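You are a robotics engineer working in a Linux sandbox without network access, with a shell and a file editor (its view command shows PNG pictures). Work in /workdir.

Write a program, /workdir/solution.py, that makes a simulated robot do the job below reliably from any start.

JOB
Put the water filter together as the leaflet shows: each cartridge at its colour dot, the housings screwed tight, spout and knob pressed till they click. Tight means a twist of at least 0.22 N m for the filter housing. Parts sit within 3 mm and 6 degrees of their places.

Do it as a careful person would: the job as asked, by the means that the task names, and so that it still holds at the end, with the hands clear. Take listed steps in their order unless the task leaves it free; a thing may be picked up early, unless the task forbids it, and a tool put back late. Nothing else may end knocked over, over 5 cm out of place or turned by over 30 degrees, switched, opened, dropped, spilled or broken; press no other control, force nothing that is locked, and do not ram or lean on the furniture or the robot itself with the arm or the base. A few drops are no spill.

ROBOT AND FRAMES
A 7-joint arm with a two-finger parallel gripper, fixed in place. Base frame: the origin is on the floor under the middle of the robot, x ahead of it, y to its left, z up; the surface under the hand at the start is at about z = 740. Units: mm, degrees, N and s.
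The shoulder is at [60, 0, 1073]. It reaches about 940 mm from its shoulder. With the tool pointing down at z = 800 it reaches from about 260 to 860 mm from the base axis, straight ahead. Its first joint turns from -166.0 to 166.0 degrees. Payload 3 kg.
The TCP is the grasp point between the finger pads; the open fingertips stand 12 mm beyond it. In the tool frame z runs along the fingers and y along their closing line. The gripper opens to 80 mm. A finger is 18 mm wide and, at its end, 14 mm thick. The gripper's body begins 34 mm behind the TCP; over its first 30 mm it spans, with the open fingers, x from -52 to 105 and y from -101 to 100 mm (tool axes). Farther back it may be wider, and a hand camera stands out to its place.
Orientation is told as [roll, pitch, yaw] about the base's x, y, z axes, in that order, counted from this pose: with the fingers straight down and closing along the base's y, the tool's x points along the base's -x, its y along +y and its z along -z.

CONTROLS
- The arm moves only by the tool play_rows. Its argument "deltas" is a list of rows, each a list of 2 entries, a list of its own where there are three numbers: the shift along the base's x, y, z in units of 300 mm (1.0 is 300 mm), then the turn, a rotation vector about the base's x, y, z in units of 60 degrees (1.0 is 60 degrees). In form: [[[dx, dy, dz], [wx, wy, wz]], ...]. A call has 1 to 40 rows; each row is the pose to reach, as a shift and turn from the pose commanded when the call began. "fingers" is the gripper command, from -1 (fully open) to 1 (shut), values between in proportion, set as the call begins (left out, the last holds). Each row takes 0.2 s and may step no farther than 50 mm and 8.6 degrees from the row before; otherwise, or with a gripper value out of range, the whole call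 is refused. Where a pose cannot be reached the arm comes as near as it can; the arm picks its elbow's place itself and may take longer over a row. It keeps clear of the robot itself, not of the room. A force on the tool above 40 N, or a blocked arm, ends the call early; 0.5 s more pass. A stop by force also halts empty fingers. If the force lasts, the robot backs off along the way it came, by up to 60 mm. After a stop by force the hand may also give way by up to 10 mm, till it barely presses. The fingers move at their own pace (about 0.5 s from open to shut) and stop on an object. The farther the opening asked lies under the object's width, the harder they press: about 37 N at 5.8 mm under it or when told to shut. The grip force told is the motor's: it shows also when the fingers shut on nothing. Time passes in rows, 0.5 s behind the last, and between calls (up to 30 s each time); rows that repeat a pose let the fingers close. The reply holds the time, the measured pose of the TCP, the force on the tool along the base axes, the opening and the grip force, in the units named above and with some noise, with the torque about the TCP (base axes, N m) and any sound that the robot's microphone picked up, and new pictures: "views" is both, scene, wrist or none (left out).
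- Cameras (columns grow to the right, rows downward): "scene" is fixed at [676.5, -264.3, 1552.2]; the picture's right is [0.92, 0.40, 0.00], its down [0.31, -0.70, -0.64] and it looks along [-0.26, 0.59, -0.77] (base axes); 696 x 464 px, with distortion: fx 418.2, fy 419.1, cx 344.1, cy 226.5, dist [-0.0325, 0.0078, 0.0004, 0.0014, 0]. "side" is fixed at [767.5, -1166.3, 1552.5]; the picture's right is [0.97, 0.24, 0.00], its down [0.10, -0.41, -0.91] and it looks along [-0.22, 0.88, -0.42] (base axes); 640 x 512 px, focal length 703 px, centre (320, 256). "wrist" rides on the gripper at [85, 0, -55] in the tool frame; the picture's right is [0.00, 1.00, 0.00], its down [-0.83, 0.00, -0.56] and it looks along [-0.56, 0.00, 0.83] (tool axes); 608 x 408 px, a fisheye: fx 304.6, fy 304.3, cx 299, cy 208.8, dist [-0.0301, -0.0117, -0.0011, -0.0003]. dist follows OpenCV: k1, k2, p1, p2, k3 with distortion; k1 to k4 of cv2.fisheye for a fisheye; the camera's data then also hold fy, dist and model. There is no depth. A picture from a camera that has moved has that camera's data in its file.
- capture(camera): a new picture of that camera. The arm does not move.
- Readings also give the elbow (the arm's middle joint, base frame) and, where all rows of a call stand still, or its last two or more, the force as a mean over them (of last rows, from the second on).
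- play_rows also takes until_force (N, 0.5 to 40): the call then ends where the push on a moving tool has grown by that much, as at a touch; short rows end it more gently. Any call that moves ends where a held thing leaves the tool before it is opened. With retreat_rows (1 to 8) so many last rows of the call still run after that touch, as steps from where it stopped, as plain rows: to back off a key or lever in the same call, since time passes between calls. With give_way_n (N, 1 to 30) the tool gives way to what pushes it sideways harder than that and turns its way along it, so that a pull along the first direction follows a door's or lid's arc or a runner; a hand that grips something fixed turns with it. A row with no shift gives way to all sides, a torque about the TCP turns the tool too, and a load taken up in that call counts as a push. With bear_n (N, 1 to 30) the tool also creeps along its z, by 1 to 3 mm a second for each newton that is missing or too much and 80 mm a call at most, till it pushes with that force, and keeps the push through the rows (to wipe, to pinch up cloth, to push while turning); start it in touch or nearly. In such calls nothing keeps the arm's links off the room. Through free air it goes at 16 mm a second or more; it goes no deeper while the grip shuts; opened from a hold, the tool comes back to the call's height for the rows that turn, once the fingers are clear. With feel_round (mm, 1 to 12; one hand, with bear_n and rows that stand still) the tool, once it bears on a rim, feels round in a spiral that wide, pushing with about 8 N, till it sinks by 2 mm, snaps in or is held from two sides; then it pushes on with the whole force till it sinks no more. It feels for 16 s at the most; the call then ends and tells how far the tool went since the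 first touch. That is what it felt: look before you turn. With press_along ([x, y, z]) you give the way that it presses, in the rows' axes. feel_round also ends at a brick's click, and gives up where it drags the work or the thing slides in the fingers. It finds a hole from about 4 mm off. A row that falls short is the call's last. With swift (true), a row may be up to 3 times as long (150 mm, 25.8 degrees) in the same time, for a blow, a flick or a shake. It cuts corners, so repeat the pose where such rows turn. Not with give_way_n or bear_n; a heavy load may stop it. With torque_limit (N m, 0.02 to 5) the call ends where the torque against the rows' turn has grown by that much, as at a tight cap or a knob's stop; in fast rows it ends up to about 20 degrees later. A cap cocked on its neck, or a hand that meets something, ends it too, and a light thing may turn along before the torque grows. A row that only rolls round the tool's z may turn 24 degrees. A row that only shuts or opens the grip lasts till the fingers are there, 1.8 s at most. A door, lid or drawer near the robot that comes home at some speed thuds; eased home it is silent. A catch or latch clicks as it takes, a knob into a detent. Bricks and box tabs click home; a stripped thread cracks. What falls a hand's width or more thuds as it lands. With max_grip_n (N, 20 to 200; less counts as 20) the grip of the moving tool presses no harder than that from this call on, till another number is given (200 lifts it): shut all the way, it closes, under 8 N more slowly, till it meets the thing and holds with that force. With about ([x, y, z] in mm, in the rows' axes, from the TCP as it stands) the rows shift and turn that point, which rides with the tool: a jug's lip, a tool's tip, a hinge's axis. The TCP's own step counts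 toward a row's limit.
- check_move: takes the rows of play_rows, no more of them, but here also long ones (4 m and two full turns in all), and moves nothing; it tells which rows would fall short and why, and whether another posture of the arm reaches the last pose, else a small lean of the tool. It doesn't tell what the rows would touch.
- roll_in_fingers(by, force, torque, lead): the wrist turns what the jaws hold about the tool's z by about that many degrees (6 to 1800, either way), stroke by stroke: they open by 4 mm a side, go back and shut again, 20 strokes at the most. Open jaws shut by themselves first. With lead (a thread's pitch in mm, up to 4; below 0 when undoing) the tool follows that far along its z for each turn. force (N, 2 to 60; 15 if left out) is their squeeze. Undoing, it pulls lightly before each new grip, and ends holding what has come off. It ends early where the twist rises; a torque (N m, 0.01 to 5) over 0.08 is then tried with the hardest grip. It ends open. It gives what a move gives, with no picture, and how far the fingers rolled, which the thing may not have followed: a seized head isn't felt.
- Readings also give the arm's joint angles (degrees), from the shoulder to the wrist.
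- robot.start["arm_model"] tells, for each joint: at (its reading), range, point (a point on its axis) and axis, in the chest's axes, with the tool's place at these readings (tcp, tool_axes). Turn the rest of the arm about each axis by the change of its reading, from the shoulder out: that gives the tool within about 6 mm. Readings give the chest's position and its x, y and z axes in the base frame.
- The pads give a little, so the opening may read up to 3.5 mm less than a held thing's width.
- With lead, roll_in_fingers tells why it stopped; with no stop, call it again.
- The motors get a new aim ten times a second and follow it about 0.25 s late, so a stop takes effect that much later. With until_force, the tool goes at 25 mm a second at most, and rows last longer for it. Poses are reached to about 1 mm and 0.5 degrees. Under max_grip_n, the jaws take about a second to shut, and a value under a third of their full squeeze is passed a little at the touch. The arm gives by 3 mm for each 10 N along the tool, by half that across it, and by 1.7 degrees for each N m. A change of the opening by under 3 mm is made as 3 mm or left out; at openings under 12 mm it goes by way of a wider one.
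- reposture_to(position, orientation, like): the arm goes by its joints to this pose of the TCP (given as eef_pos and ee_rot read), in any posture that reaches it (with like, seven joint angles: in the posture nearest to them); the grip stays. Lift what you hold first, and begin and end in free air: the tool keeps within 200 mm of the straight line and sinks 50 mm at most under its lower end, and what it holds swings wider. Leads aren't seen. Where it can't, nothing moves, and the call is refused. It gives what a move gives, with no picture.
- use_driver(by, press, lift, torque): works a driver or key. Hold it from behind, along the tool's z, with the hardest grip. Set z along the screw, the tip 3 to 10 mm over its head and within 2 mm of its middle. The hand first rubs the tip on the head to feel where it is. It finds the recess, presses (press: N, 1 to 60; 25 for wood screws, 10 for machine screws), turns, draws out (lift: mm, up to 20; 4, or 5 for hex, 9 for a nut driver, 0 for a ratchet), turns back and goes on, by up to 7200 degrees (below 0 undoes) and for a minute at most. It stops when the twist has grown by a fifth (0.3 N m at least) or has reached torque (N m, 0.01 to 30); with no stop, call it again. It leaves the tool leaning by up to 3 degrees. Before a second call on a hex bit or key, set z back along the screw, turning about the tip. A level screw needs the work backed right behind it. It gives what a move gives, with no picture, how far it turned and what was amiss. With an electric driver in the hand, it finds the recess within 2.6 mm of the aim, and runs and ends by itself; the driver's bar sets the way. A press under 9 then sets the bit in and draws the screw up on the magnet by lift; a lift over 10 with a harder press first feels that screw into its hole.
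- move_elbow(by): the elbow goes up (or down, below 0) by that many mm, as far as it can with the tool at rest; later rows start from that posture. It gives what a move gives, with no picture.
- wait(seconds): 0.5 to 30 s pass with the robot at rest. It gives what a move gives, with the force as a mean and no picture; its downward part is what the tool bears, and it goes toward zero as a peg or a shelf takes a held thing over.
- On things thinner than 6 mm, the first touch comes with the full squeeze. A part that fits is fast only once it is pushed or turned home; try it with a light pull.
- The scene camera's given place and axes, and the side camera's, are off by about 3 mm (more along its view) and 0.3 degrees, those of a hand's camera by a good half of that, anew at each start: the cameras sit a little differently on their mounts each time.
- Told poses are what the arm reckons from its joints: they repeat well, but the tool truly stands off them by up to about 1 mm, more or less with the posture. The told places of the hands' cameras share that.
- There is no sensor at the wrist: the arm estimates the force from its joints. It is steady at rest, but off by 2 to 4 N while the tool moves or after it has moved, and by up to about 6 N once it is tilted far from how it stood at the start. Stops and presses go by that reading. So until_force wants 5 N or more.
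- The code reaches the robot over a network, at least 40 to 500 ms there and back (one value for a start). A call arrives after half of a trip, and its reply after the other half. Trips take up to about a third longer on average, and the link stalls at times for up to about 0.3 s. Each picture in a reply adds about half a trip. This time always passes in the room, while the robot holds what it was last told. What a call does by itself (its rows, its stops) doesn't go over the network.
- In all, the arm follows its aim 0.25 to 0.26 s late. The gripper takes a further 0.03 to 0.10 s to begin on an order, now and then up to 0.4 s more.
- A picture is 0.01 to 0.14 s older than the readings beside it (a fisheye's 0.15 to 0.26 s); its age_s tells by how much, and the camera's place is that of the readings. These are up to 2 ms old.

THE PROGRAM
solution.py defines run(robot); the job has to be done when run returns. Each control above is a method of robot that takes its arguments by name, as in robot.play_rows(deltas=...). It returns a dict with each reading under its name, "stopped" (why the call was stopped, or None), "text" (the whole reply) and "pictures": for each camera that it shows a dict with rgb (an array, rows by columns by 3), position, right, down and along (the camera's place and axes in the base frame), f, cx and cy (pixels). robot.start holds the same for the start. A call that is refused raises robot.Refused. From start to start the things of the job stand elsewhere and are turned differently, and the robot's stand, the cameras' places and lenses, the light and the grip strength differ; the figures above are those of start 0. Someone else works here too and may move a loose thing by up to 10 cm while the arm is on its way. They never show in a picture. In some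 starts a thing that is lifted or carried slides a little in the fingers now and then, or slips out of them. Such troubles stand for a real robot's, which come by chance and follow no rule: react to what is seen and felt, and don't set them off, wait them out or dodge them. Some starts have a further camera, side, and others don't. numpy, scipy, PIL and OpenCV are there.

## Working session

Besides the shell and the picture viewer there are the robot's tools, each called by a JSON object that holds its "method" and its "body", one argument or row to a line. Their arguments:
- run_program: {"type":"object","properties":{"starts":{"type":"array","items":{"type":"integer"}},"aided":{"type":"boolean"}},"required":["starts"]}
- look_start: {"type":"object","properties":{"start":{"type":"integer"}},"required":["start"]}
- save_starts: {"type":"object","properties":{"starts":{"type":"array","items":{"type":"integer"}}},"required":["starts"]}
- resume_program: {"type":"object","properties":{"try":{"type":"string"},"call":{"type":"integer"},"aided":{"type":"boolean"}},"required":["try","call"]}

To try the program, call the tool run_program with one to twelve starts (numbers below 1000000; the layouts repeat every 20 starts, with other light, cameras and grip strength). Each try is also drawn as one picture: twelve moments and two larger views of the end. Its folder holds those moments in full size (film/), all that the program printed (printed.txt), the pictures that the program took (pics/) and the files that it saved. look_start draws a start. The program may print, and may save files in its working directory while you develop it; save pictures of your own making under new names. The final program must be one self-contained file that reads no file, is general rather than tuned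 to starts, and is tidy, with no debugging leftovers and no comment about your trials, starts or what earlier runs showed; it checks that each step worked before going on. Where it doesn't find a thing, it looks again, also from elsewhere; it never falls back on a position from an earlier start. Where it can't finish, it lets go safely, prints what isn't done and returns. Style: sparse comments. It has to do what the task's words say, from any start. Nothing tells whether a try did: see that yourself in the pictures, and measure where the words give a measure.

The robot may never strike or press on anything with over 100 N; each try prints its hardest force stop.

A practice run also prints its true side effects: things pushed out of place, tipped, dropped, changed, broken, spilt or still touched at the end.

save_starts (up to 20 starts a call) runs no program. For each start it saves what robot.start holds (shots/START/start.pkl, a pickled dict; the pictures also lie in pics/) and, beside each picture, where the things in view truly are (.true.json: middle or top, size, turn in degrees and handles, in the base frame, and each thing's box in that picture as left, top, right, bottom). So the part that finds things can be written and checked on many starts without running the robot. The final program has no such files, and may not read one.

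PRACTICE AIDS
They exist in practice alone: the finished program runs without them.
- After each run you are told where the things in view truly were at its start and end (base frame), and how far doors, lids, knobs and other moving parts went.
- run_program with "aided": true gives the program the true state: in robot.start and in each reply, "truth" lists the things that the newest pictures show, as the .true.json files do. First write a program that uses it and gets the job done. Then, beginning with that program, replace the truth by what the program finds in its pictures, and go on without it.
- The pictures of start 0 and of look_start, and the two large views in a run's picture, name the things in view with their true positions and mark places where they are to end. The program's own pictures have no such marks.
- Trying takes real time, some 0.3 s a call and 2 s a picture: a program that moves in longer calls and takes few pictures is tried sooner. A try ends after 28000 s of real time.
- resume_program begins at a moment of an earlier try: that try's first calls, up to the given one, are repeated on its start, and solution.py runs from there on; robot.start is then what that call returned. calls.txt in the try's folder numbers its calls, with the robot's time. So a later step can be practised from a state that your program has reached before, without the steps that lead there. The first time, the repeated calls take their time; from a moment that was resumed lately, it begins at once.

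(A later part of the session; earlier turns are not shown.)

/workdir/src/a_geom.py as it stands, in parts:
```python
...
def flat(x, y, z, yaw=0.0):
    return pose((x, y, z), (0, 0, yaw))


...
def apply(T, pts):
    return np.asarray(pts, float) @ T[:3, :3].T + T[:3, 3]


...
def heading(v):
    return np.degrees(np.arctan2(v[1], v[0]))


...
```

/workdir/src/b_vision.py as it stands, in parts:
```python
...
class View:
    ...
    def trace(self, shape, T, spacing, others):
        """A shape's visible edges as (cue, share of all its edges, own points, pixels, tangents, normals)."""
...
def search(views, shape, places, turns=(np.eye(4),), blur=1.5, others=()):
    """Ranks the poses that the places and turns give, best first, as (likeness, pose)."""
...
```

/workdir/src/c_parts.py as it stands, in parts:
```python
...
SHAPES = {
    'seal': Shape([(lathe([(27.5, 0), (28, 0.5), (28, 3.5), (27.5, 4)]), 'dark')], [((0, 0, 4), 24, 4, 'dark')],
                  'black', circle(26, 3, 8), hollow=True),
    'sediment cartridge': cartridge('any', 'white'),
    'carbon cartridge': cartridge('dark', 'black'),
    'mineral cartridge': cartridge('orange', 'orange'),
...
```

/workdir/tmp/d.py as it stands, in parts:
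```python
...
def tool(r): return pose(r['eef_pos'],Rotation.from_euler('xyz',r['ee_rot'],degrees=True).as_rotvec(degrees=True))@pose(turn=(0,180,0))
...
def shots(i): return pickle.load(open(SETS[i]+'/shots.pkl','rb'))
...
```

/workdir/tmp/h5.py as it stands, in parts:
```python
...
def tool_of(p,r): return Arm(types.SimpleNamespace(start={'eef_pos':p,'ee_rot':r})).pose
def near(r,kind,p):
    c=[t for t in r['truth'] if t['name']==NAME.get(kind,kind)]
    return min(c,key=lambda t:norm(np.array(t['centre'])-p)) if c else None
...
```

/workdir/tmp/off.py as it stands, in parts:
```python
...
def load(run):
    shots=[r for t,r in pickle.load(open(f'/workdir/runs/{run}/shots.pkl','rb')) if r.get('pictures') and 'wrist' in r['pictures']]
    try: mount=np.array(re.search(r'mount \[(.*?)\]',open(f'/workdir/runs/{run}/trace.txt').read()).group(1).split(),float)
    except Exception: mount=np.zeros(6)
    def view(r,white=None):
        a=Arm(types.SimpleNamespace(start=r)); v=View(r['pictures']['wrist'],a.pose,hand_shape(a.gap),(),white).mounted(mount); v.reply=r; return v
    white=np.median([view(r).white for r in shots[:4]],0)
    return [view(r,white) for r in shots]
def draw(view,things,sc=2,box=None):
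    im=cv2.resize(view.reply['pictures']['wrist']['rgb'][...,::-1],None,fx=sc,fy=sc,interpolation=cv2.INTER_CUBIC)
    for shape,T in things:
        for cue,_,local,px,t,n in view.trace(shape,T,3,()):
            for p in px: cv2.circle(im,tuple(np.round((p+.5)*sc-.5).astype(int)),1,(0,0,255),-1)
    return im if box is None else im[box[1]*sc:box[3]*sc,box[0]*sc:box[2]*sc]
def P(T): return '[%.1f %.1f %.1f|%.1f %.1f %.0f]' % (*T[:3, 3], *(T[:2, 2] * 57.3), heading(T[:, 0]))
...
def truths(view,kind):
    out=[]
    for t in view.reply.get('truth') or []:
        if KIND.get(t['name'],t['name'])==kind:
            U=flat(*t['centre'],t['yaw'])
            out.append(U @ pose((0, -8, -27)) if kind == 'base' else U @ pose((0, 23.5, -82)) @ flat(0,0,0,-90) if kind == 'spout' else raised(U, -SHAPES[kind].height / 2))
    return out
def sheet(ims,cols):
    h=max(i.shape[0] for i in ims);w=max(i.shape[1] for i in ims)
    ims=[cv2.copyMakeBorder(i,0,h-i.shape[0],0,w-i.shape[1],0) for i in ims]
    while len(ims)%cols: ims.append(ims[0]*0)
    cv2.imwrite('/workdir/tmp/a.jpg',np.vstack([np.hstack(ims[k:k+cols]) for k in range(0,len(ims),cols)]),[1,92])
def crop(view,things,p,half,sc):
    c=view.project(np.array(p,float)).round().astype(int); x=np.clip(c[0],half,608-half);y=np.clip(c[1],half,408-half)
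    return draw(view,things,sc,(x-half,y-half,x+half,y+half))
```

```bash
cd /workdir; cat src/f_job.py src/z_dev.py
```

```text
# ---------------------------------------------------------------- the work

HOVER = 35.0
CLEAR = 925.0
TIGHT = 0.5


def tray_of(kind):
    return next(name for name, kinds in PACKED.items() if kind in kinds)


class Job:
    def __init__(self, robot):
        self.arm = Arm(robot)
        self.bench = Bench(self.arm)
        self.origin, self.lost = None, None
        self.on_seat, self.turned = False, 0

    def grips(self, kind, T):
        part = PARTS[kind]
        if kind == 'spout':
            return [T @ tool_pose(part.grip, 180, part.lean)]
        x, y, z = part.grip
        z = max(z, 12.6) if T[2, 3] < TABLE + TRAY_RIM - 2 else z
        return [flat(*T[:3, 3], yaw) @ tool_pose((x, side * y, z), 0, part.lean)
                for yaw in range(0, 360, 5) for side in ((1, -1) if y else (1,))]

    def take(self, kind, T):
        """Grips a part where it stands; tells whether it was still there."""
        arm, bench, part, shape = self.arm, self.bench, PARTS[kind], SHAPES[kind]
        proud = max(0, shape.height - part.grip[2])
        tool = bench.roomiest(self.grips(kind, T), part.opening, T)
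        arm.travel(within_reach(at_height(tool, max(TRAVEL, tool[2, 3] + proud + 80))), gap=80)
        if not bench.unchanged(bench.look()):
            return False
        arm.descend(raised(tool, proud + 35), gap=part.opening)
        seen = bench.refind(bench.look(), kind, T, 6)
        if seen is None:
            return False
        tool = seen @ inv(T) @ tool if kind == 'spout' else pose(seen[:3, 3] - T[:3, 3]) @ tool
        arm.descend(raised(tool, proud + 16))
        arm.descend(tool, step=4)
        arm.settle(tool)
        arm.fingers(0)
        if abs(arm.gap - part.width) > 3:
            arm.fingers(part.opening)
            raise Trouble(f'the fingers did not get the {kind}')
        bench.loose[kind] = [U for U in bench.loose[kind] if U is not T]
        self.origin = seen if kind == 'spout' else flat(*seen[:3, 3], heading(tool[:, 1]) - 90)
        bench.in_hand, bench.held = kind, inv(arm.pose) @ self.origin
        return True

    def pick(self, kind):
        """Lifts the nearest part of a kind."""
        arm, bench = self.arm, self.bench
        for _ in range(4):
            if bench.loose[kind] and self.take(kind, min(bench.loose[kind], key=lambda T: apart(T, pose(SHOULDER)))):
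                if not arm.move(raised(arm.pose, 25), step=6):
                    raise Trouble(f'the {kind} did not come up')
                return
            bench.scan(tray_of(kind), self.lost)
        raise Trouble(f'no {kind} was found')

    def bring(self, kind, xy):
        """Carries the held part to just over its seat; gives the tool's pose that has it home."""
        arm, bench, part = self.arm, self.bench, PARTS[kind]
        for _ in range(3):
            turns = (-90,) if kind == 'spout' else range(0, 360, 5)
            tools = [bench.base @ flat(*xy, part.home, turn) @ inv(bench.held) for turn in turns]
            seat = inv(bench.base) @ bench.roomiest(tools, part.width + 8) @ bench.held
            hover = at_height(seat, part.entry + HOVER)
            if apart(arm.pose @ bench.held, bench.base @ seat) > 8:
                arm.travel(within_reach(at_height(bench.base @ seat @ inv(bench.held), max(TRAVEL, CLEAR + part.grip[2]))))
            for _ in range(3):
                view = bench.look()
                bench.measure_held(view)
                if not bench.follow_base(view, xy):
                    break
                tool = bench.base @ hover @ inv(bench.held)
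                if abs(arm.pose[2, 3] - tool[2, 3]) < 25 and norm(rotvec(tool @ inv(arm.pose))) < 4:
                    seat = bench.base @ seat
                    return (self.cartridge_top(view, xy, seat) if kind == 'cap' else seat) @ inv(bench.held)
                arm.descend(tool)
            bench.find_base()
        raise Trouble('the base could not be made out')

    def cartridge_top(self, view, xy, seat):
        """A cartridge may lean in its neck, so the cap goes where its top is seen."""
        kind, T = next((kind, T) for kind, T in self.bench.fitted if kind in CARTRIDGES and norm(T[:2, 3] - xy) < 10)
        T, support = fit([view], SHAPES[kind], self.bench.base @ T, (1, 1, 0.3, 1, 1, 0))
        return pose((apply(T, (0, 0, 100)) - seat[:3, 3]) * (1, 1, 0)) @ seat if support > 0.35 else seat

    def insert(self, kind, xy):
        """Lowers the held part into its seat; if it lands on a rim, looks again and then feels for the way in."""
        arm, bench, part = self.arm, self.bench, PARTS[kind]
        for attempt in range(4):
            home = self.bring(kind, xy)

            def at(foot):
                return raised(home, foot - part.home)

            arm.descend(at(part.entry + 5))
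            arm.settle(at(part.entry + 5), bench.held[:3, 3])
            if kind == 'seal':
                arm.move(at(part.entry + 2), step=1, until_force=6)
                return
            if kind != 'housing' or (arm.feel(at(part.entry - 8), step=1.5) and arm.feel(at(NECK_TOP + 3), step=4)):
                arm.feel(at(THREAD_START + 1 if kind == 'housing' else part.home + 1), step=1.2, force=7)
            arm.press(7)
            if attempt and arm.pose[2, 3] > at(part.inside)[2, 3]:
                arm.press(10, feel_round=3)
            if arm.pose[2, 3] < at(part.inside)[2, 3]:
                return
            arm.move(at(part.entry + HOVER), step=8)
        raise Trouble(f'the {kind} does not go onto its seat')

    def let_go(self):
        self.arm.fingers(PARTS[self.bench.in_hand].width + 9)
        self.bench.in_hand = None

    def push_down(self, kind, xy, gap, foot, across=None):
        """Presses a part on its seat with the fingertips till its foot is at a height; tells whether it got there."""
        arm, bench, part = self.arm, self.bench, PARTS[kind]
        tips = (*xy, foot + SHAPES[kind].height)
        turns = range(0, 360, 5) if across is None else [across + flip + d for flip in (0, 180) for d in range(-20, 21, 5)]
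        home = bench.roomiest([bench.base @ tool_pose(tips, yaw, part.lean) @ pose((0, 0, -12)) for yaw in turns], gap)
        start = raised(home, part.inside - foot + 7)
        arm.rise(start[2, 3] + 12)
        arm.swing(at_height(home, arm.pose[2, 3]), step=15, gap=gap)
        arm.descend(start)
        arm.settle(start)
        arm.move(raised(home, 2), step=1.5, until_force=6)
        return abs(arm.push(home[2, 3], 30, click=kind == 'knob') - home[2, 3]) < 2.5

    def seat_seal(self, xy):
        """First flush with the neck's rim, which centres it, then down the neck; crosswise if it hangs."""
        for across in (90, 0, 45, 135):
            self.push_down('seal', xy, 38, NECK_TOP - SHAPES['seal'].height, across)
            self.push_down('seal', xy, 50, SLAB, across)
            if self.is_home('seal', xy):
                return
        raise Trouble('the seal does not go down its neck')

    def regrip(self):
        """Lets go of a housing on its thread, turns the wrist back and takes it by its middle again."""
        arm, bench = self.arm, self.bench
        housing = at_height(arm.pose @ bench.held, max((arm.pose @ bench.held)[2, 3], TABLE + PARTS['housing'].home))
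        self.let_go()
        back = arm.roll + 170
        arm.move(tool_pose(arm.pose[:3, 3], heading(arm.pose[:, 1]) - 90 + back), spin=back)
        housing, support = fit([bench.look()], SHAPES['housing'], flat(*housing[:3, 3]), (2, 2, 0.5, 0, 0, 0), reaches=(9, 5, 3, 2))
        if support < 0.3:
            raise Trouble('the housing is not on its neck')
        arm.settle(tool_pose((*housing[:2, 3], arm.pose[2, 3]), heading(arm.pose[:, 1]) - 90))
        arm.fingers(0)
        bench.in_hand, bench.held = 'housing', inv(arm.pose) @ housing

    def screw(self):
        """Turns the held housing down its thread, stroke by stroke, till it holds the twist at rest."""
        arm = self.arm
        for _ in range(12):
            if arm.roll > 60:
                self.regrip()
            before, stroke = heading(arm.pose[:, 1]), min(280, 95 - arm.roll)
            tight = arm.twist(stroke, 8, bear_n=6, torque_limit=0.3) and any(arm.nudge(2) > TIGHT for _ in range(8))
            self.turned += wrap(before - heading(arm.pose[:, 1]) - stroke / 2) + stroke / 2
            if tight:
                arm.nudge(-1)
                if self.turned > 360 or (arm.pose @ self.bench.held)[2, 3] < TABLE + PARTS['housing'].home + 2:
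                    return
                # Tight so soon means cocked: back till the thread drops in.
                back = min(self.turned + 120, arm.roll + 170)
                arm.twist(-back, 8, bear_n=4)
                self.turned = max(0, self.turned - back)
        raise Trouble('the housing does not get tight')

    def inspect(self, kind, xy):
        """Looks at a seat from over it; gives the pose of the part that is on it, or None."""
        arm, bench, part, shape = self.arm, self.bench, PARTS[kind], SHAPES[kind]
        seat = bench.base @ flat(*xy, part.home, -90)
        height = TABLE + part.home + shape.height + 55
        if apart(arm.pose, seat) > 10:
            tool = bench.roomiest([bench.base @ tool_pose((*xy, height - TABLE), yaw, part.lean) for yaw in range(0, 360, 5)], 80)
            arm.travel(within_reach(at_height(tool, TRAVEL)), gap=80)
            arm.descend(tool)
        arm.rise(height)
        view = bench.look()
        others = [(SHAPES[k], bench.base @ T) for k, T in bench.fitted if norm(T[:2, 3] - xy) > 10]
        others += [(assembly([]), bench.base)] if kind == 'trim ring' else []
        places = seat[:3, 3] + grid(np.arange(-6, 6.1, 1.5), np.arange(-6, 6.1, 1.5), np.arange(-3, 20))
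        score, T = search([view], shape, places, [attitude(seat)], 2, others)[0]
        T, support = fit([view], shape, T, (1, 1, 1.5, 1, 1, 3 * (kind == 'spout')), others)
        return T if score > 0.3 and support > 0.3 else None

    def is_home(self, kind, xy):
        """A look confirms what was felt; only a seal can hang above where the fingertips went."""
        T = self.inspect(kind, xy)
        if T is None:
            return False
        off = inv(self.bench.base @ flat(*xy, PARTS[kind].home, -90)) @ T
        return norm(rotvec(off)) < 4.5 and (kind != 'seal' or off[2, 3] < 2.7)

    def fasten(self, kind, xy):
        """Takes a part that is on its seat, in the hand or not, all the way home."""
        arm, bench, part = self.arm, self.bench, PARTS[kind]
        snaps = kind in ('knob', 'spout')
        if bench.in_hand:
            if kind == 'housing':
                self.screw()
            elif kind != 'seal':
                rest = (arm.pose @ bench.held)[2, 3] - TABLE - part.home
                arm.push(arm.pose[2, 3] - rest, 30 if kind == 'spout' else 18, click=snaps)
            self.let_go()
        if kind == 'seal':
            return self.seat_seal(xy)
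        if kind not in ('housing', 'spout') and not (snaps and arm.clicked):
            if not self.push_down(kind, xy, 26 if kind == 'trim ring' else 3, part.home):
                raise Trouble(f'the {kind} does not go home')
        if snaps and not arm.clicked:
            raise Trouble(f'the {kind} has not clicked')
        if not self.is_home(kind, xy):
            raise Trouble(f'the {kind} is not home on its seat')

    def free_hand(self):
        """Leaves a part that is still in the fingers on its seat, or else where it came from."""
        arm, bench = self.arm, self.bench
        if bench.in_hand and arm.gap > PARTS[bench.in_hand].width / 2:
            if not self.on_seat:
                tool = self.origin @ inv(bench.held)
                arm.travel(within_reach(at_height(tool, max(TRAVEL, CLEAR + PARTS[bench.in_hand].grip[2]))))
                if arm.feel(raised(tool, 25)):
                    arm.feel(tool, step=2, force=6)
            self.let_go()
        bench.in_hand = None

    def install(self, kind, xy):
        arm, bench = self.arm, self.bench
        seated, arm.clicked, self.turned = None, False, 0
        for attempt in range(6):
            try:
                if attempt:
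                    self.free_hand()
                    bench.find_base()
                    seated = self.inspect(kind, xy)
                    if seated is None:
                        bench.scan(tray_of(kind), self.lost)
                self.on_seat = seated is not None
                if not self.on_seat:
                    self.pick(kind)
                    self.insert(kind, xy)
                    self.on_seat = True
                elif kind in ('housing', 'spout'):
                    self.take_seated(kind, xy, seated)
                self.fasten(kind, xy)
                return bench.add(kind, bench.base @ flat(*xy, PARTS[kind].home, -90))
            except Trouble as trouble:
                print(f'Trying the {kind} again: {trouble}.')
                self.lost = arm.pose[:3, 3]
        raise Trouble(f'the {kind} could not be fitted')

    def take_seated(self, kind, xy, T):
        """Takes hold of a part that is on its seat already; a spout is swivelled to the front."""
        arm, bench = self.arm, self.bench
        if not self.take(kind, T):
            raise Trouble(f'the {kind} could not be taken on its seat')
        if kind == 'spout':
            turn = wrap(heading(bench.base[:, 0]) - 90 - heading(self.origin[:, 0]))
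            arm.move(self.origin @ flat(0, 0, 0, turn) @ inv(bench.held), until_force=10)

    def steps(self):
        yield from (('seal', xy) for xy in NECKS)
        yield from zip(self.bench.order, NECKS)
        yield from ((kind, xy) for kind in ('cap', 'housing') for xy in NECKS)
        yield from (('knob', STEM), ('trim ring', BOSS), ('spout', BOSS))

    def withdraw(self):
        try:
            self.free_hand()
            self.arm.rise(TRAVEL + 50)
        except Trouble as trouble:
            print(f'The hand may not be clear: {trouble}.')


def run(robot):
    job = Job(robot)
    try:
        job.bench.survey()
        for kind, xy in job.steps():
            job.install(kind, xy)
        print('The water filter is put together.')
    except Trouble as trouble:
        left = ', '.join(f'{job.bench.missing(kind)} x {kind}' for kind in PARTS if job.bench.missing(kind))
        print(f'Stopped: {trouble}. Not fitted: {left}.')
    job.withdraw()


# ================================================================ development tracing
import pickle as _pickle, time as _time, traceback as _tb
_log = open('trace.txt', 'w', buffering=1)
_shots = []
_KIND = {'housing seal': 'seal', 'cartridge cap': 'cap', 'filter housing': 'housing', 'valve knob': 'knob', 'spout trim ring': 'trim ring', 'swivel spout': 'spout', 'water filter base': 'base'}
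_state = {'calls': 0, 'job': None, 'truth': {}}
def _say(*a): print(*a, file=_log)
def _p(T): return 'None' if T is None else '[%.1f %.1f %.1f|%.1f %.1f %.0f]' % (*T[:3, 3], *(T[:2, 2] * 57.3), heading(T[:, 0]))
def _name(shape): return next((k for k, s in SHAPES.items() if s is shape), 'base')
def _true(kind, T):
    c = []
    for t in _state['truth']:
        if _KIND.get(t['name'], t['name']) == kind:
            U = flat(*t['centre'], t['yaw'])
            U = U @ pose((0, -8, -27)) if kind == 'base' else U @ pose((0, 23.5, -82)) if kind == 'spout' else raised(U, -SHAPES[kind].height / 2)
            c.append((norm(U[:3, 3] - T[:3, 3]), (T[:3, 3] - U[:3, 3]).round(1).tolist(), t['tilt']))
    return 'err %s tilt %s' % min(c)[1:] if c else ''
def _wrap(owner, name, after):
    f = owner[name] if isinstance(owner, dict) else getattr(owner, name)
    def g(*a, **k):
        r = f(*a, **k)
        after(r, *a, **k)
        return r
    owner.__setitem__(name, g) if isinstance(owner, dict) else setattr(owner, name, g)
def _before(owner, name):
    f = getattr(owner, name)
    def g(s, *a, **k):
        _say('>>', name, *[x for x in a if isinstance(x, (str, tuple))], 'cpu', round(_time.process_time()))
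        try: return f(s, *a, **k)
        except Trouble as t:
            _say('!! trouble in', name, t); raise
    setattr(owner, name, g)
def _rows(ok, s, steps, gap=None, **o):
    r = s.reply; _state['calls'] += 1
    if r.get('truth'): _state['truth'] = r['truth']
    if 'views' in o:
        _shots.append((str(_state['calls']), r)); _say(_state['calls'], 'LOOK', len(_shots) - 1, r['eef_pos'], r['ee_rot']); return
    o = {k[:5]: v for k, v in o.items() if k not in ('press_along', 'max_grip_n')}
    _say(_state['calls'], r['time'], len(steps), o or '', '' if gap is None else f'g{gap}', r['eef_pos'], r['ee_rot'], 'F', r['ft_force'], 'M', r['moment'][2], 'gap', r['finger_gap'], r['grasp_force'], 'j7', r['joint angles'][6],
         *(['HEARD', r['heard']] if r.get('heard') else []), *(['STOP', r['stopped'].replace('stopped in ','').replace('the force on the tool changed by as much as was asked','touch').split(';')[0][:70]] if r['stopped'] else []), *[l for l in r['text'].split('\n') if 'feel' in l or 'felt' in l])
_rows0 = Arm.rows
def _rows1(s, steps, gap=None, **o):
    try: return _rows0(s, steps, gap, **o)
    finally: _rows(None, s, steps, gap, **o)
Arm.rows = _rows1
_wrap(globals(), 'fit', lambda r, v, sh, T, *a, **k: _say('   fit', _name(sh), _p(r[0]), 'moved', _p(inv(T) @ r[0]), 'sup %.2f' % r[1], _true(_name(sh), r[0])))
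_wrap(globals(), 'search', lambda r, v, sh, *a, **k: _say('   search', _name(sh), '%.2f' % r[0][0], _p(r[0][1])))
_wrap(Bench, 'calibrate', lambda r, s: _say('   mount', s.mount.round(2), _p(s.base), _true('base', s.base), s.order))
_wrap(Bench, 'find', lambda r, s, kind, *a: _say('   FOUND', kind, [_true(kind, T) or _p(T) for T in r]))
_wrap(Job, 'inspect', lambda r, s, kind, xy: _say('   SEAT', kind, _p(None if r is None else inv(s.bench.base @ flat(*xy, PARTS[kind].home, -90)) @ r)))
_wrap(Job, '__init__', lambda r, s, robot: _state.update(job=s))
for _n in ('scan', 'find_base', 'calibrate'): _before(Bench, _n)
for _n in [n for n in vars(Job) if n[0] != '_' and n not in ('grips', 'steps', 'is_home', 'cartridge_top')]: _before(Job, _n)
_run = run
def run(robot):
    try: _run(robot)
    except Exception:
        _say(_tb.format_exc()); raise
    finally:
        _pickle.dump(_shots, open('shots.pkl', 'wb'))
        print('cpu', round(_time.process_time()), 'looks', len(_shots))
```

```bash
cd /workdir; cat tmp/off.py tmp/h5.py tmp/ed.py tmp/blk.py tmp/h3.py; ls runs; ls runs/027* | head -40; du -sh runs; df -h /workdir | tail -1
```

```text
import sys,pickle,re,cv2,numpy as np,types
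src=''.join(open(f'/workdir/src/{n}.py').read() for n in ('a_geom','b_vision','c_parts','d_arm','e_bench','f_job'))
exec(compile(src,'sol','exec'),globals())
def load(run):
    shots=[r for t,r in pickle.load(open(f'/workdir/runs/{run}/shots.pkl','rb')) if r.get('pictures') and 'wrist' in r['pictures']]
    try: mount=np.array(re.search(r'mount \[(.*?)\]',open(f'/workdir/runs/{run}/trace.txt').read()).group(1).split(),float)
    except Exception: mount=np.zeros(6)
    def view(r,white=None):
        a=Arm(types.SimpleNamespace(start=r)); v=View(r['pictures']['wrist'],a.pose,hand_shape(a.gap),(),white).mounted(mount); v.reply=r; return v
    white=np.median([view(r).white for r in shots[:4]],0)
    return [view(r,white) for r in shots]
def draw(view,things,sc=2,box=None):
    im=cv2.resize(view.reply['pictures']['wrist']['rgb'][...,::-1],None,fx=sc,fy=sc,interpolation=cv2.INTER_CUBIC)
    for shape,T in things:
        for cue,_,local,px,t,n in view.trace(shape,T,3,()):
            for p in px: cv2.circle(im,tuple(np.round((p+.5)*sc-.5).astype(int)),1,(0,0,255),-1)
    return im if box is None else im[box[1]*sc:box[3]*sc,box[0]*sc:box[2]*sc]
def P(T): return '[%.1f %.1f %.1f|%.1f %.1f %.0f]' % (*T[:3, 3], *(T[:2, 2] * 57.3), heading(T[:, 0]))
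KIND = {'housing seal': 'seal', 'cartridge cap': 'cap', 'filter housing': 'housing', 'valve knob': 'knob', 'spout trim ring': 'trim ring', 'swivel spout': 'spout', 'water filter base': 'base'}
def truths(view,kind):
    out=[]
    for t in view.reply.get('truth') or []:
        if KIND.get(t['name'],t['name'])==kind:
            U=flat(*t['centre'],t['yaw'])
            out.append(U @ pose((0, -8, -27)) if kind == 'base' else U @ pose((0, 23.5, -82)) @ flat(0,0,0,-90) if kind == 'spout' else raised(U, -SHAPES[kind].height / 2))
    return out
def sheet(ims,cols):
    h=max(i.shape[0] for i in ims);w=max(i.shape[1] for i in ims)
    ims=[cv2.copyMakeBorder(i,0,h-i.shape[0],0,w-i.shape[1],0) for i in ims]
    while len(ims)%cols: ims.append(ims[0]*0)
    cv2.imwrite('/workdir/tmp/a.jpg',np.vstack([np.hstack(ims[k:k+cols]) for k in range(0,len(ims),cols)]),[1,92])
def crop(view,things,p,half,sc):
    c=view.project(np.array(p,float)).round().astype(int); x=np.clip(c[0],half,608-half);y=np.clip(c[1],half,408-half)
    return draw(view,things,sc,(x-half,y-half,x+half,y+half))
import re,glob,sys,pickle,numpy as np
sys.path.insert(0,'/workdir/tmp')
from off import *
NAME={v:k for k,v in KIND.items()}
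def cases(run):
    """(kind, index of last look before grip, grip z, in-hand looks)"""
    t=open(f'/workdir/runs/{run}/trace.txt').read()
    for b in t.split('>> take ')[1:]:
        kind=b.split(' cpu')[0]
        b=re.split('>> (?:fasten|free_hand|install)',b)[0]
        if '>> bring' not in b: continue
        pre,post=b.split('>> bring',1)
        g=re.search(r' g0 \[(.*?)\] \[(.*?)\]',pre)
        yield kind,int(re.findall(r'LOOK (\d+)',pre)[-1]),np.array(g[1].split(','),float),np.array(g[2].split(','),float),[int(x) for x in re.findall(r'LOOK (\d+)',post)]
def tool_of(p,r): return Arm(types.SimpleNamespace(start={'eef_pos':p,'ee_rot':r})).pose
def near(r,kind,p):
    c=[t for t in r['truth'] if t['name']==NAME.get(kind,kind)]
    return min(c,key=lambda t:norm(np.array(t['centre'])-p)) if c else None
if __name__=='__main__':
  for f in sorted(sum([glob.glob(f'/workdir/runs/{a}*') for a in sys.argv[1:]],[])):
    run=f.split('/')[-1]; S=[r for _,r in pickle.load(open(f+'/shots.pkl','rb'))]; out=[]
    for n,(kind,i,p,r,looks) in enumerate(cases(run)):
        t0=near(S[i],kind,p)
        if t0 is None: continue
        prev=apply(inv(tool_of(p,r)),t0['centre'])
        for j in looks[:2]:
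            t=near(S[j],kind,np.array(S[j]['eef_pos']))
            if t is None: continue
            now=apply(inv(tool_of(S[j]['eef_pos'],S[j]['ee_rot'])),t['centre']); d=now-prev; prev=now
            if abs(d[2])>2.2 or norm(d[:2])>3.5 or t['tilt']>3: out.append(f"#{n} {kind.split()[0]} L{j} {d.round(0)} t{t['tilt']}")
    print(run,out)
def sub(f,a,b):
    f='/workdir/src/'+f; s=open(f).read(); assert s.count(a)==1,(f,a,s.count(a)); open(f,'w').write(s.replace(a,b))
def between(f,a,b,new):
    f='/workdir/src/'+f; s=open(f).read(); assert s.count(a)==1,(f,a,s.count(a)); i=s.index(a); j=len(s) if b is None else s.index(b,i+1); open(f,'w').write(s[:i]+new+s[j:])
import re,sys
r,kind,k=sys.argv[1],sys.argv[2],int(sys.argv[3]); pat=sys.argv[4] if len(sys.argv)>4 else '.'; a,b=map(int,(sys.argv[5] if len(sys.argv)>5 else '0,70').split(','))
B=[x for x in open(f'/workdir/runs/{r}/trace.txt').read().split('>> install ')[1:] if x.startswith(kind)][k]
L=[re.sub(r' cpu \d+| j7 \S+|moved \[.*?\] ','',l)[:165] for l in B.split('\n') if re.search(pat,l)]
print('\n'.join(L[a:b])); print('(%d lines)'%len(L))
import re,glob,sys,collections,numpy as np
D=collections.defaultdict(list)
for f in sorted(sum([glob.glob(f'runs/{a}*/trace.txt') for a in sys.argv[1:]],[])):
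    for blk in open(f).read().split('>> install ')[1:]:
        kind=blk.split(' (')[0]
        for b in blk.split('>> bring')[1:]:
            b=b.split('>> ')[0]
            for lk in b.split('LOOK')[1:]:
                fs=re.findall(r'fit %s \[(.*?)\] moved \[(.*?)\] sup (\S+)(?: err \[(.*?)\] tilt (\d+))?'%kind,lk)[:2]
                if len(fs)<2: continue
                k=int(float(fs[1][2])>float(fs[0][2])+.15); a=fs[k]
                mv=np.array(re.split('[ |]',a[1]),float); err=np.array(a[3].split(','),float) if a[3] else np.zeros(3)
                D[kind].append([*np.abs(err),float(a[2])])
                if k or np.abs(mv[:3]).max()>2.5 or np.abs(mv[3:]).max()>3 or np.abs(err).max()>2.6 and kind!='spout' or float(a[2])<.5: print(f[5:17],kind,'look',lk.split()[0],'alt' if k else '',a)
for k,v in D.items(): v=np.array(v); print(k,len(v),'mean',v.mean(0).round(2),'max',v.max(0),'minsup',v[:,3].min())
002_start12
003_start0
004_start17
004_start6
005_start17
006_start17
007_start17
008_start17
009_start17
010_start17
011_start17
012_start17
013_start17
014_start17
015_start17
016_start17
017_start17
018_start0
018_start13
019_start10
019_start11
019_start16
019_start17
019_start19
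019_start2
019_start6
019_start8
020_start17
021_start17
022_start17
023_start17
024_start11
024_start17
025_start11
025_start17
026_start0
026_start1
026_start2
026_start3
026_start4
026_start5
027_start10
027_start12
027_start13
027_start14
027_start15
027_start16
027_start18
027_start19
027_start6
027_start7
027_start8
027_start9
runs/027_start10:
calls.txt
film
film.png
pics
printed.txt
shots.pkl
solution.py
trace.txt

runs/027_start12:
calls.txt
film
film.png
pics
printed.txt
shots.pkl
solution.py
trace.txt

runs/027_start13:
calls.txt
film
film.png
pics
printed.txt
shots.pkl
solution.py
trace.txt

runs/027_start14:
calls.txt
film
film.png
pics
printed.txt
shots.pkl
solution.py
trace.txt

3.2G	runs
/dev/vda        252G  4.6G   77G   6% /
```

```bash
cd /workdir/tmp; cat > v1.py <<'E'
from off import *
ims=[]
for run,ks in (('027_start18',(49,50)),('027_start12',(76,86,88)),('027_start16',(95,96,97)),('027_start13',(103,)),('027_start15',(43,52)),('026_start0',(49,))):
    V=load(run)
    for k in ks:
        im=draw(V[k],[],1)[:, 60:548].copy()
        cv2.putText(im,f'{run} {k}',(5,20),0,.6,(0,0,255),2); ims.append(im)
sheet(ims,4)
E
python v1.py; python h5.py 026 027
```

```text
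026_start0 []
026_start1 []
026_start2 ['#2 seal L26 [ 0.  4. -1.] t2']
026_start3 []
026_start4 []
026_start5 []
027_start10 []
027_start12 ['#3 seal L36 [ 0. -0.  1.] t20', '#8 cap L64 [-1.  0.  3.] t0', '#11 housing L86 [-1. -2. -1.] t7', '#11 housing L87 [-0. -1.  0.] t6']
027_start13 []
027_start14 []
027_start15 ['#3 seal L43 [-4.  1.  1.] t5', '#4 seal L52 [-5.  2.  3.] t1']
027_start16 []
027_start18 ['#5 carbon L49 [-1.  0. 25.] t1']
027_start19 []
027_start6 []
027_start7 []
027_start8 ['#5 mineral L42 [-1.  0.  9.] t1']
027_start9 ['#0 seal L16 [-0. -2.  3.] t0']
```

View /workdir/tmp/a.jpg

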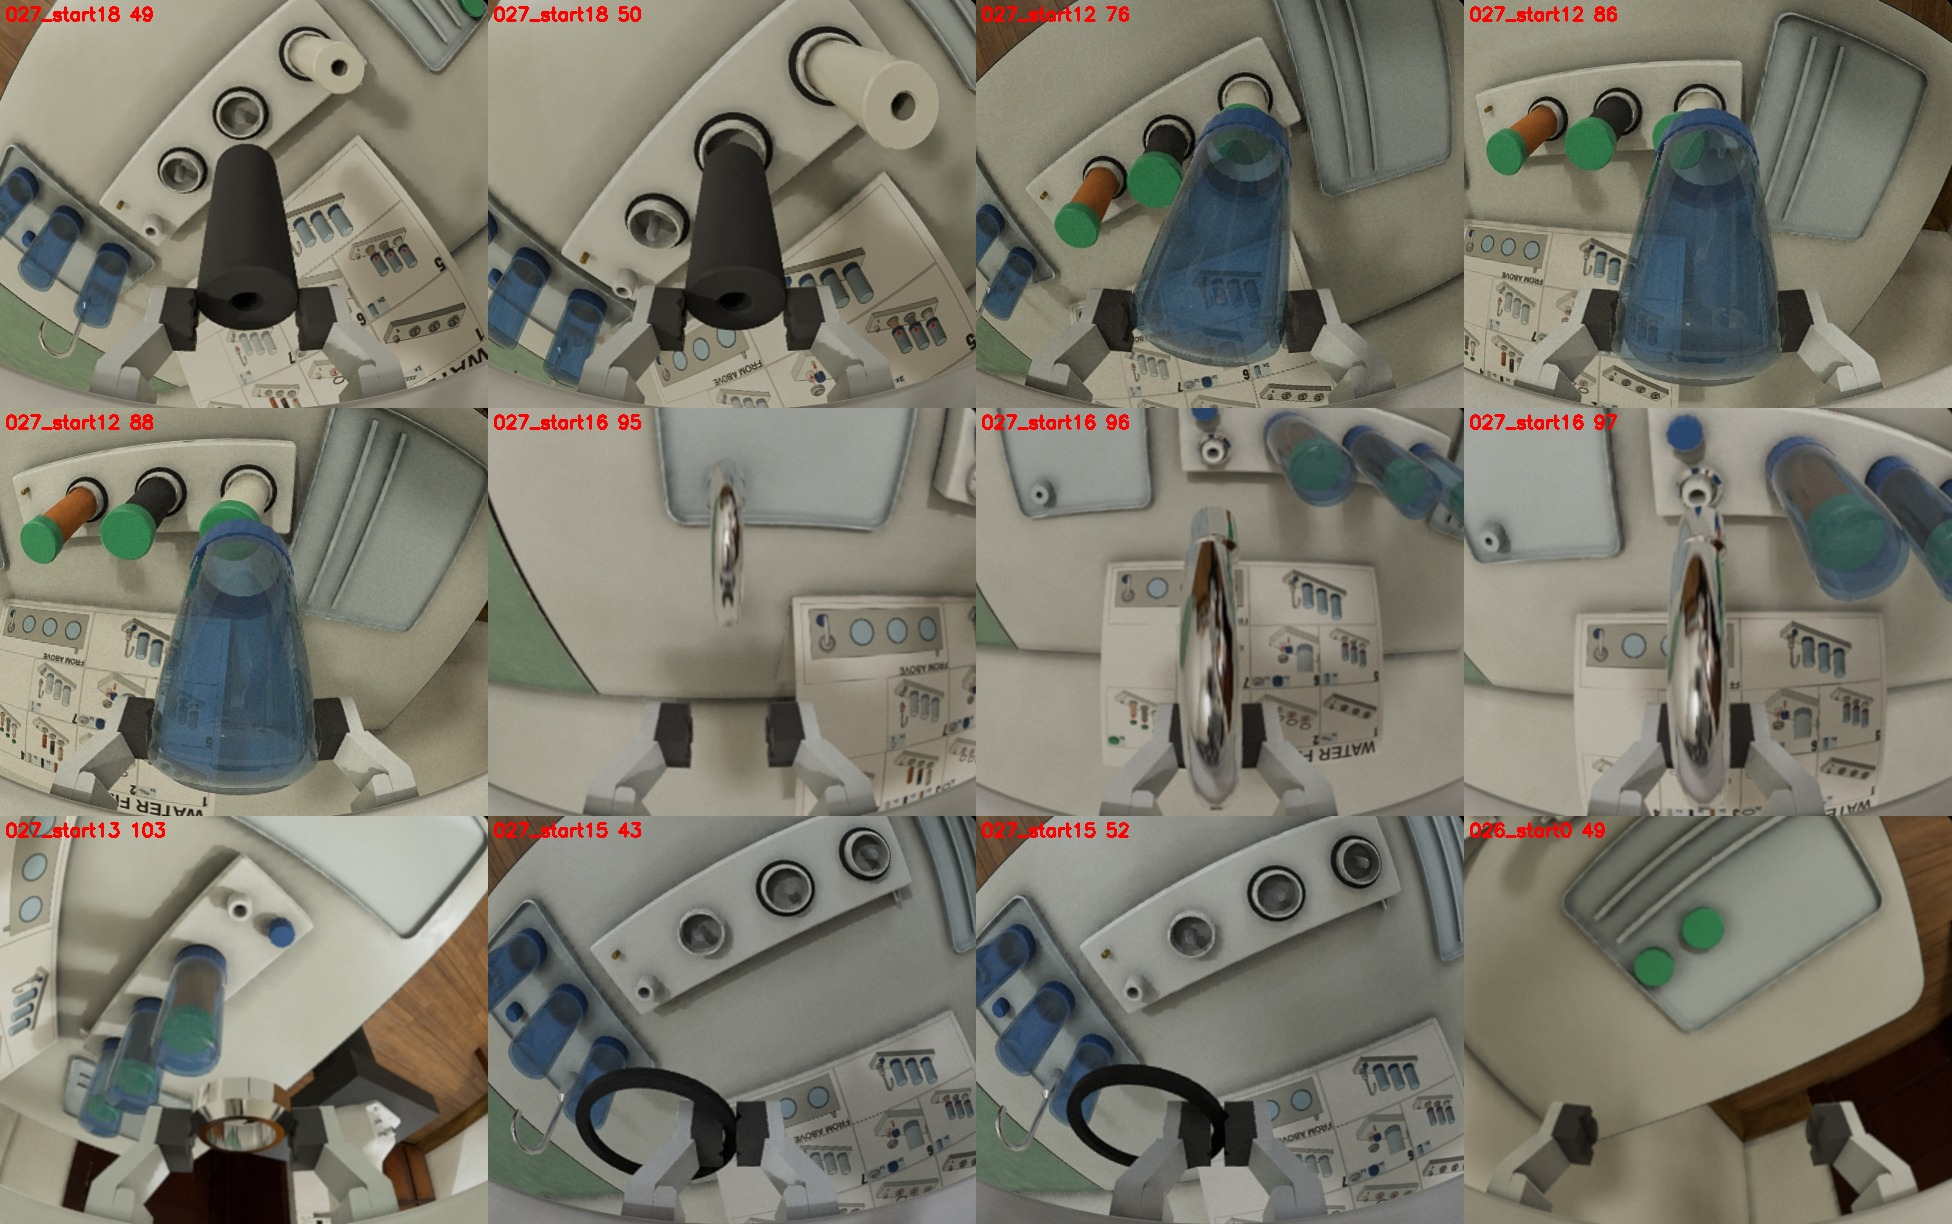

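```bash
cd /workdir/tmp; cat > mkb.py <<'E'
from off import *
import glob
from h5 import tool_of, near
C=[]
for f in sorted(glob.glob('/workdir/runs/026*')+glob.glob('/workdir/runs/027*')):
    run=f.split('/')[-1]; V=load(run); t=open(f+'/trace.txt').read()
    for b in t.split('>> take ')[1:]:
        kind=b.split(' cpu')[0]
        b=re.split('>> (?:fasten|free_hand|install)',b)[0]
        if '>> bring' not in b: continue
        pre,post=b.split('>> bring',1)
        g=re.search(r' g0 \[(.*?)\] \[(.*?)\]',pre); tool=tool_of(np.array(g[1].split(','),float),np.array(g[2].split(','),float))
        s=np.array(re.split('[ |]',re.findall(r'fit %s \[(.*?)\]'%kind,pre)[-1]),float)
        origin=flat(*s[:3],s[5] if kind=='spout' else heading(tool[:,1])-90)
        looks=[int(x) for x in re.findall(r'LOOK (\d+)',post)]
        for j in looks[:2]:
            v=V[j]; tr=near(v.reply,kind,v.tool[:3,3])
            C.append(dict(run=run,look=j,kind=kind,held=inv(tool)@origin,pic=v.reply['pictures']['wrist'],tool=v.tool,gap=v.reply['finger_gap'],white=np.median([u.white for u in V[:4]],0),eye=v.eye,axes=v.axes,truth=tr))
pickle.dump(C,open('inhand.pkl','wb')); print(len(C))
E
python mkb.py; ls -la inhand.pkl
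grep -h "FOUND spout" ../runs/02[67]*/trace.txt | head -30; for r in ../runs/02[67]*; do python blk.py $(basename $r) spout 0 'fit spout' 0,5 2>/dev/null | sed 's/.*sup/sup/' | tr '\n' ' '; echo; done
```

```text
474
-rw-r--r-- 1 agent agent 353325874 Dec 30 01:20 inhand.pkl
   FOUND spout ['err [1.1, -0.1, 0.0] tilt 0']
   FOUND spout ['err [0.8, 0.1, 0.0] tilt 0']
   FOUND spout ['err [2.4, -1.5, 0.0] tilt 0']
   FOUND spout ['err [0.5, -1.6, 0.0] tilt 0']
   FOUND spout ['err [1.6, -0.3, 0.0] tilt 0']
   FOUND spout ['err [0.7, 0.7, 0.0] tilt 0']
   FOUND spout ['err [-0.3, 1.0, 0.0] tilt 0']
   FOUND spout ['err [1.9, 0.7, 0.0] tilt 0']
   FOUND spout ['err [-1.2, 0.2, 0.0] tilt 0']
   FOUND spout ['err [-1.3, 0.3, 0.0] tilt 0']
   FOUND spout ['err [2.8, -0.5, 0.0] tilt 0']
   FOUND spout ['err [1.8, -0.3, 0.0] tilt 0']
   FOUND spout ['err [1.9, -0.4, 0.0] tilt 0']
   FOUND spout ['err [1.6, -0.1, 0.0] tilt 0']
   FOUND spout ['err [1.8, 0.9, 0.0] tilt 0']
   FOUND spout ['err [-0.3, 0.2, 0.0] tilt 0']
   FOUND spout ['err [1.0, 1.1, 0.0] tilt 0']
   FOUND spout []
   FOUND spout []
   FOUND spout []
   FOUND spout []
   FOUND spout []
   FOUND spout []
   FOUND spout []
   FOUND spout []
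   FOUND spout []
   FOUND spout []
   FOUND spout []
   FOUND spout []
   FOUND spout []
sup 0.54 err [-2.3, -2.3, 0.0] tilt 0 sup 0.46 err [0.3, 0.5, 0.0] tilt 0 sup 0.62 err [-0.7, -1.0, -2.0] tilt 1 sup 0.56 err [-0.6, -0.8, -4.1] tilt 1 sup 0.59 err [1.6, 0.5, -1.1] tilt 2 (7 lines) 
sup 0.64 err [0.6, -0.3, 0.0] tilt 0 sup 0.60 err [2.4, -0.4, 0.0] tilt 0 sup 0.80 err [0.7, -1.6, 0.0] tilt 0 sup 0.83 err [0.4, -1.6, -0.1] tilt 0 sup 0.82 err [1.8, -0.5, -0.4] tilt 1 (7 lines) 
sup 0.54 err [-1.7, -1.9, 0.0] tilt 0 sup 0.60 err [0.2, 0.2, 0.0] tilt 0 sup 0.71 err [-0.6, -0.5, -0.4] tilt 0 sup 0.85 err [0.1, 0.6, -4.3] tilt 0 sup 0.75 err [-0.3, -0.7, -1.4] tilt 0 (7 lines) 
sup 0.45 err [2.1, 0.3, 0.0] tilt 0 sup 0.50 err [0.8, -1.1, 0.0] tilt 0 sup 0.64 err [-0.6, -0.8, 0.2] tilt 0 sup 0.61 err [-0.3, -0.5, -0.7] tilt 0 sup 0.71 err [-0.8, -1.2, 1.0] tilt 0 (7 lines) 
sup 0.55 err [-1.7, -0.7, 0.0] tilt 0 sup 0.48 err [2.5, 2.7, 0.0] tilt 0 sup 0.52 err [0.4, 1.2, -2.3] tilt 0 sup 0.53 err [5.3, 4.7, -13.8] tilt 0 sup 0.71 err [1.1, 1.3, -1.6] tilt 1 (7 lines) 
sup 0.52 err [1.2, 0.3, 0.0] tilt 0 sup 0.58 err [-0.5, 0.5, 0.0] tilt 0 sup 0.69 err [-0.9, -0.0, -0.4] tilt 0 sup 0.57 err [7.5, 6.3, -10.5] tilt 0 sup 0.66 err [-0.4, 0.5, -1.0] tilt 0 (7 lines) 
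sup 0.51 err [-1.7, -2.7, 0.0] tilt 0 sup 0.45 err [0.3, -0.2, 0.0] tilt 0 sup 0.43 err [0.6, -0.3, -0.2] tilt 0 sup 0.45 err [3.1, 4.3, -7.8] tilt 0 sup 0.53 err [1.0, 0.7, -2.0] tilt 0 (7 lines) 
sup 0.70 err [-0.2, 0.9, 0.0] tilt 0 sup 0.63 err [-0.6, 0.3, 0.0] tilt 0 sup 0.78 err [-0.2, 0.7, -0.4] tilt 1 sup 0.71 err [-0.5, 0.3, -0.9] tilt 1 sup 0.76 err [-0.0, 0.9, -0.4] tilt 1 (7 lines) 
sup 0.43 err [-0.1, 0.4, 0.0] tilt 0 sup 0.47 err [1.2, 0.3, 0.0] tilt 0 sup 0.68 err [1.4, 0.5, -1.8] tilt 0 sup 0.71 err [0.3, 0.7, -0.7] tilt 0 sup 0.67 err [1.4, 0.8, -1.5] tilt 1 (7 lines) 
sup 0.67 err [0.2, -0.2, 0.0] tilt 0 sup 0.66 err [1.9, 0.8, 0.0] tilt 0 sup 0.71 err [1.3, -0.2, -0.3] tilt 0 sup 0.47 err [6.6, 4.8, -11.7] tilt 0 sup 0.76 err [-0.2, -0.0, -0.1] tilt 0 (7 lines) 
sup 0.60 err [-2.7, -1.2, 0.0] tilt 0 sup 0.52 err [1.6, 3.5, 0.0] tilt 0 sup 0.73 err [-1.3, -0.3, -0.4] tilt 0 sup 0.65 err [-2.3, -1.3, 0.7] tilt 0 sup 0.77 err [-0.5, 0.8, 0.8] tilt 1 (7 lines) 
sup 0.57 err [-1.2, 0.2, 0.0] tilt 0 sup 0.43 err [2.6, 3.5, 0.0] tilt 0 sup 0.45 err [5.2, 4.2, -0.5] tilt 0 sup 0.53 err [5.6, 5.0, -12.7] tilt 0 sup 0.41 err [5.1, 4.7, -0.6] tilt 0 (67 lines) 
sup 0.67 err [2.3, 0.8, 0.0] tilt 0 sup 0.55 err [1.3, 0.4, 0.0] tilt 0 sup 0.67 err [0.6, 0.4, 0.2] tilt 0 sup 0.66 err [1.5, 0.6, -2.8] tilt 0 sup 0.77 err [0.3, 0.4, 0.3] tilt 0 (7 lines) 
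sup 0.52 err [0.5, -0.1, 0.0] tilt 0 sup 0.54 err [0.7, -0.1, 0.0] tilt 0 sup 0.65 err [0.2, -0.4, -1.2] tilt 0 sup 0.68 err [0.4, -0.4, -1.6] tilt 0 sup 0.77 err [0.3, -0.7, 0.8] tilt 1 (7 lines) 

sup 0.59 err [-0.8, -0.3, 0.0] tilt 0 sup 0.56 err [0.4, 1.2, 0.0] tilt 0 sup 0.62 err [-0.3, -0.0, -0.2] tilt 0 sup 0.53 err [15.5, 13.6, 4.6] tilt 0 sup 0.65 err [-0.1, 1.1, 0.4] tilt 0 (7 lines) 
sup 0.59 err [0.9, 2.8, 0.0] tilt 0 sup 0.61 err [0.4, 1.9, 0.0] tilt 0 sup 0.73 err [-1.0, 0.9, 0.0] tilt 0 sup 0.61 err [1.2, 3.3, -4.2] tilt 0 sup 0.76 err [-0.1, 0.4, -0.3] tilt 0 (7 lines) 
sup 0.53 err [-2.0, -2.6, 0.0] tilt 0 sup 0.44 err [1.1, 0.2, 0.0] tilt 0 sup 0.63 err [0.8, 0.6, -0.8] tilt 0 sup 0.60 err [4.8, 5.3, -10.1] tilt 0 sup 0.76 err [-0.1, 0.3, 0.6] tilt 0 (7 lines) 
```

```bash
cd /workdir/tmp; cat > s1.py <<'E'
from off import *
import glob
for f in sorted(glob.glob('/workdir/runs/026*')+glob.glob('/workdir/runs/027*')):
    run=f.split('/')[-1]; t=open(f+'/trace.txt').read().split('FOUND spout')[0]
    S=[r for _,r in pickle.load(open(f+'/shots.pkl','rb'))]
    s=np.array(re.split('[ |]',re.findall(r'fit housing tray \[(.*?)\]',t)[-1]),float); T=flat(*s[:3],s[5])
    k=int(re.findall(r'LOOK (\d+)',t)[-1])
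    v=types.SimpleNamespace(reply=S[k]); U=truths(v,'spout')[0]
    tr=[x for x in S[k]['truth'] if 'tray' in x['name']]; tr=min(tr,key=lambda x:norm(np.array(x['centre'][:2])-s[:2])); Tt=flat(*tr['centre'][:2],740,tr['yaw'])
    print(run,P(inv(T)@U),P(inv(Tt)@U),tr['size'],(T[:2,3]-Tt[:2,3]).round(1))
E
python s1.py
cat > v2.py <<'E'
from off import *
ims=[]
for run in ('027_start16','026_start4','027_start15'):
    t=open(f'/workdir/runs/{run}/trace.txt').read(); V=load(run)
    ks=[int(x) for x in re.findall(r'LOOK (\d+)',t.split('FOUND spout')[0])[-2:]]+[int(x) for x in re.findall(r'LOOK (\d+)',t.split('>> take spout')[1])[:2]]
    for k in ks:
        U=truths(V[k],'spout')[0]
        ims.append(crop(V[k],[(SHAPES['spout'],U)],apply(U,(20,0,110)),100,2))
sheet(ims,4)
E
python v2.py
```

```text
Traceback (most recent call last):
  File "/workdir/tmp/s1.py", line 9, in <module>
    tr=[x for x in S[k]['truth'] if 'tray' in x['name']]; tr=min(tr,key=lambda x:norm(np.array(x['centre'][:2])-s[:2])); Tt=flat(*tr['centre'][:2],740,tr['yaw'])
                                                             ~~~^^^^^^^^^^^^^^^^^^^^^^^^^^^^^^^^^^^^^^^^^^^^^^^^^^^^^^^
ValueError: min() iterable argument is empty
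```

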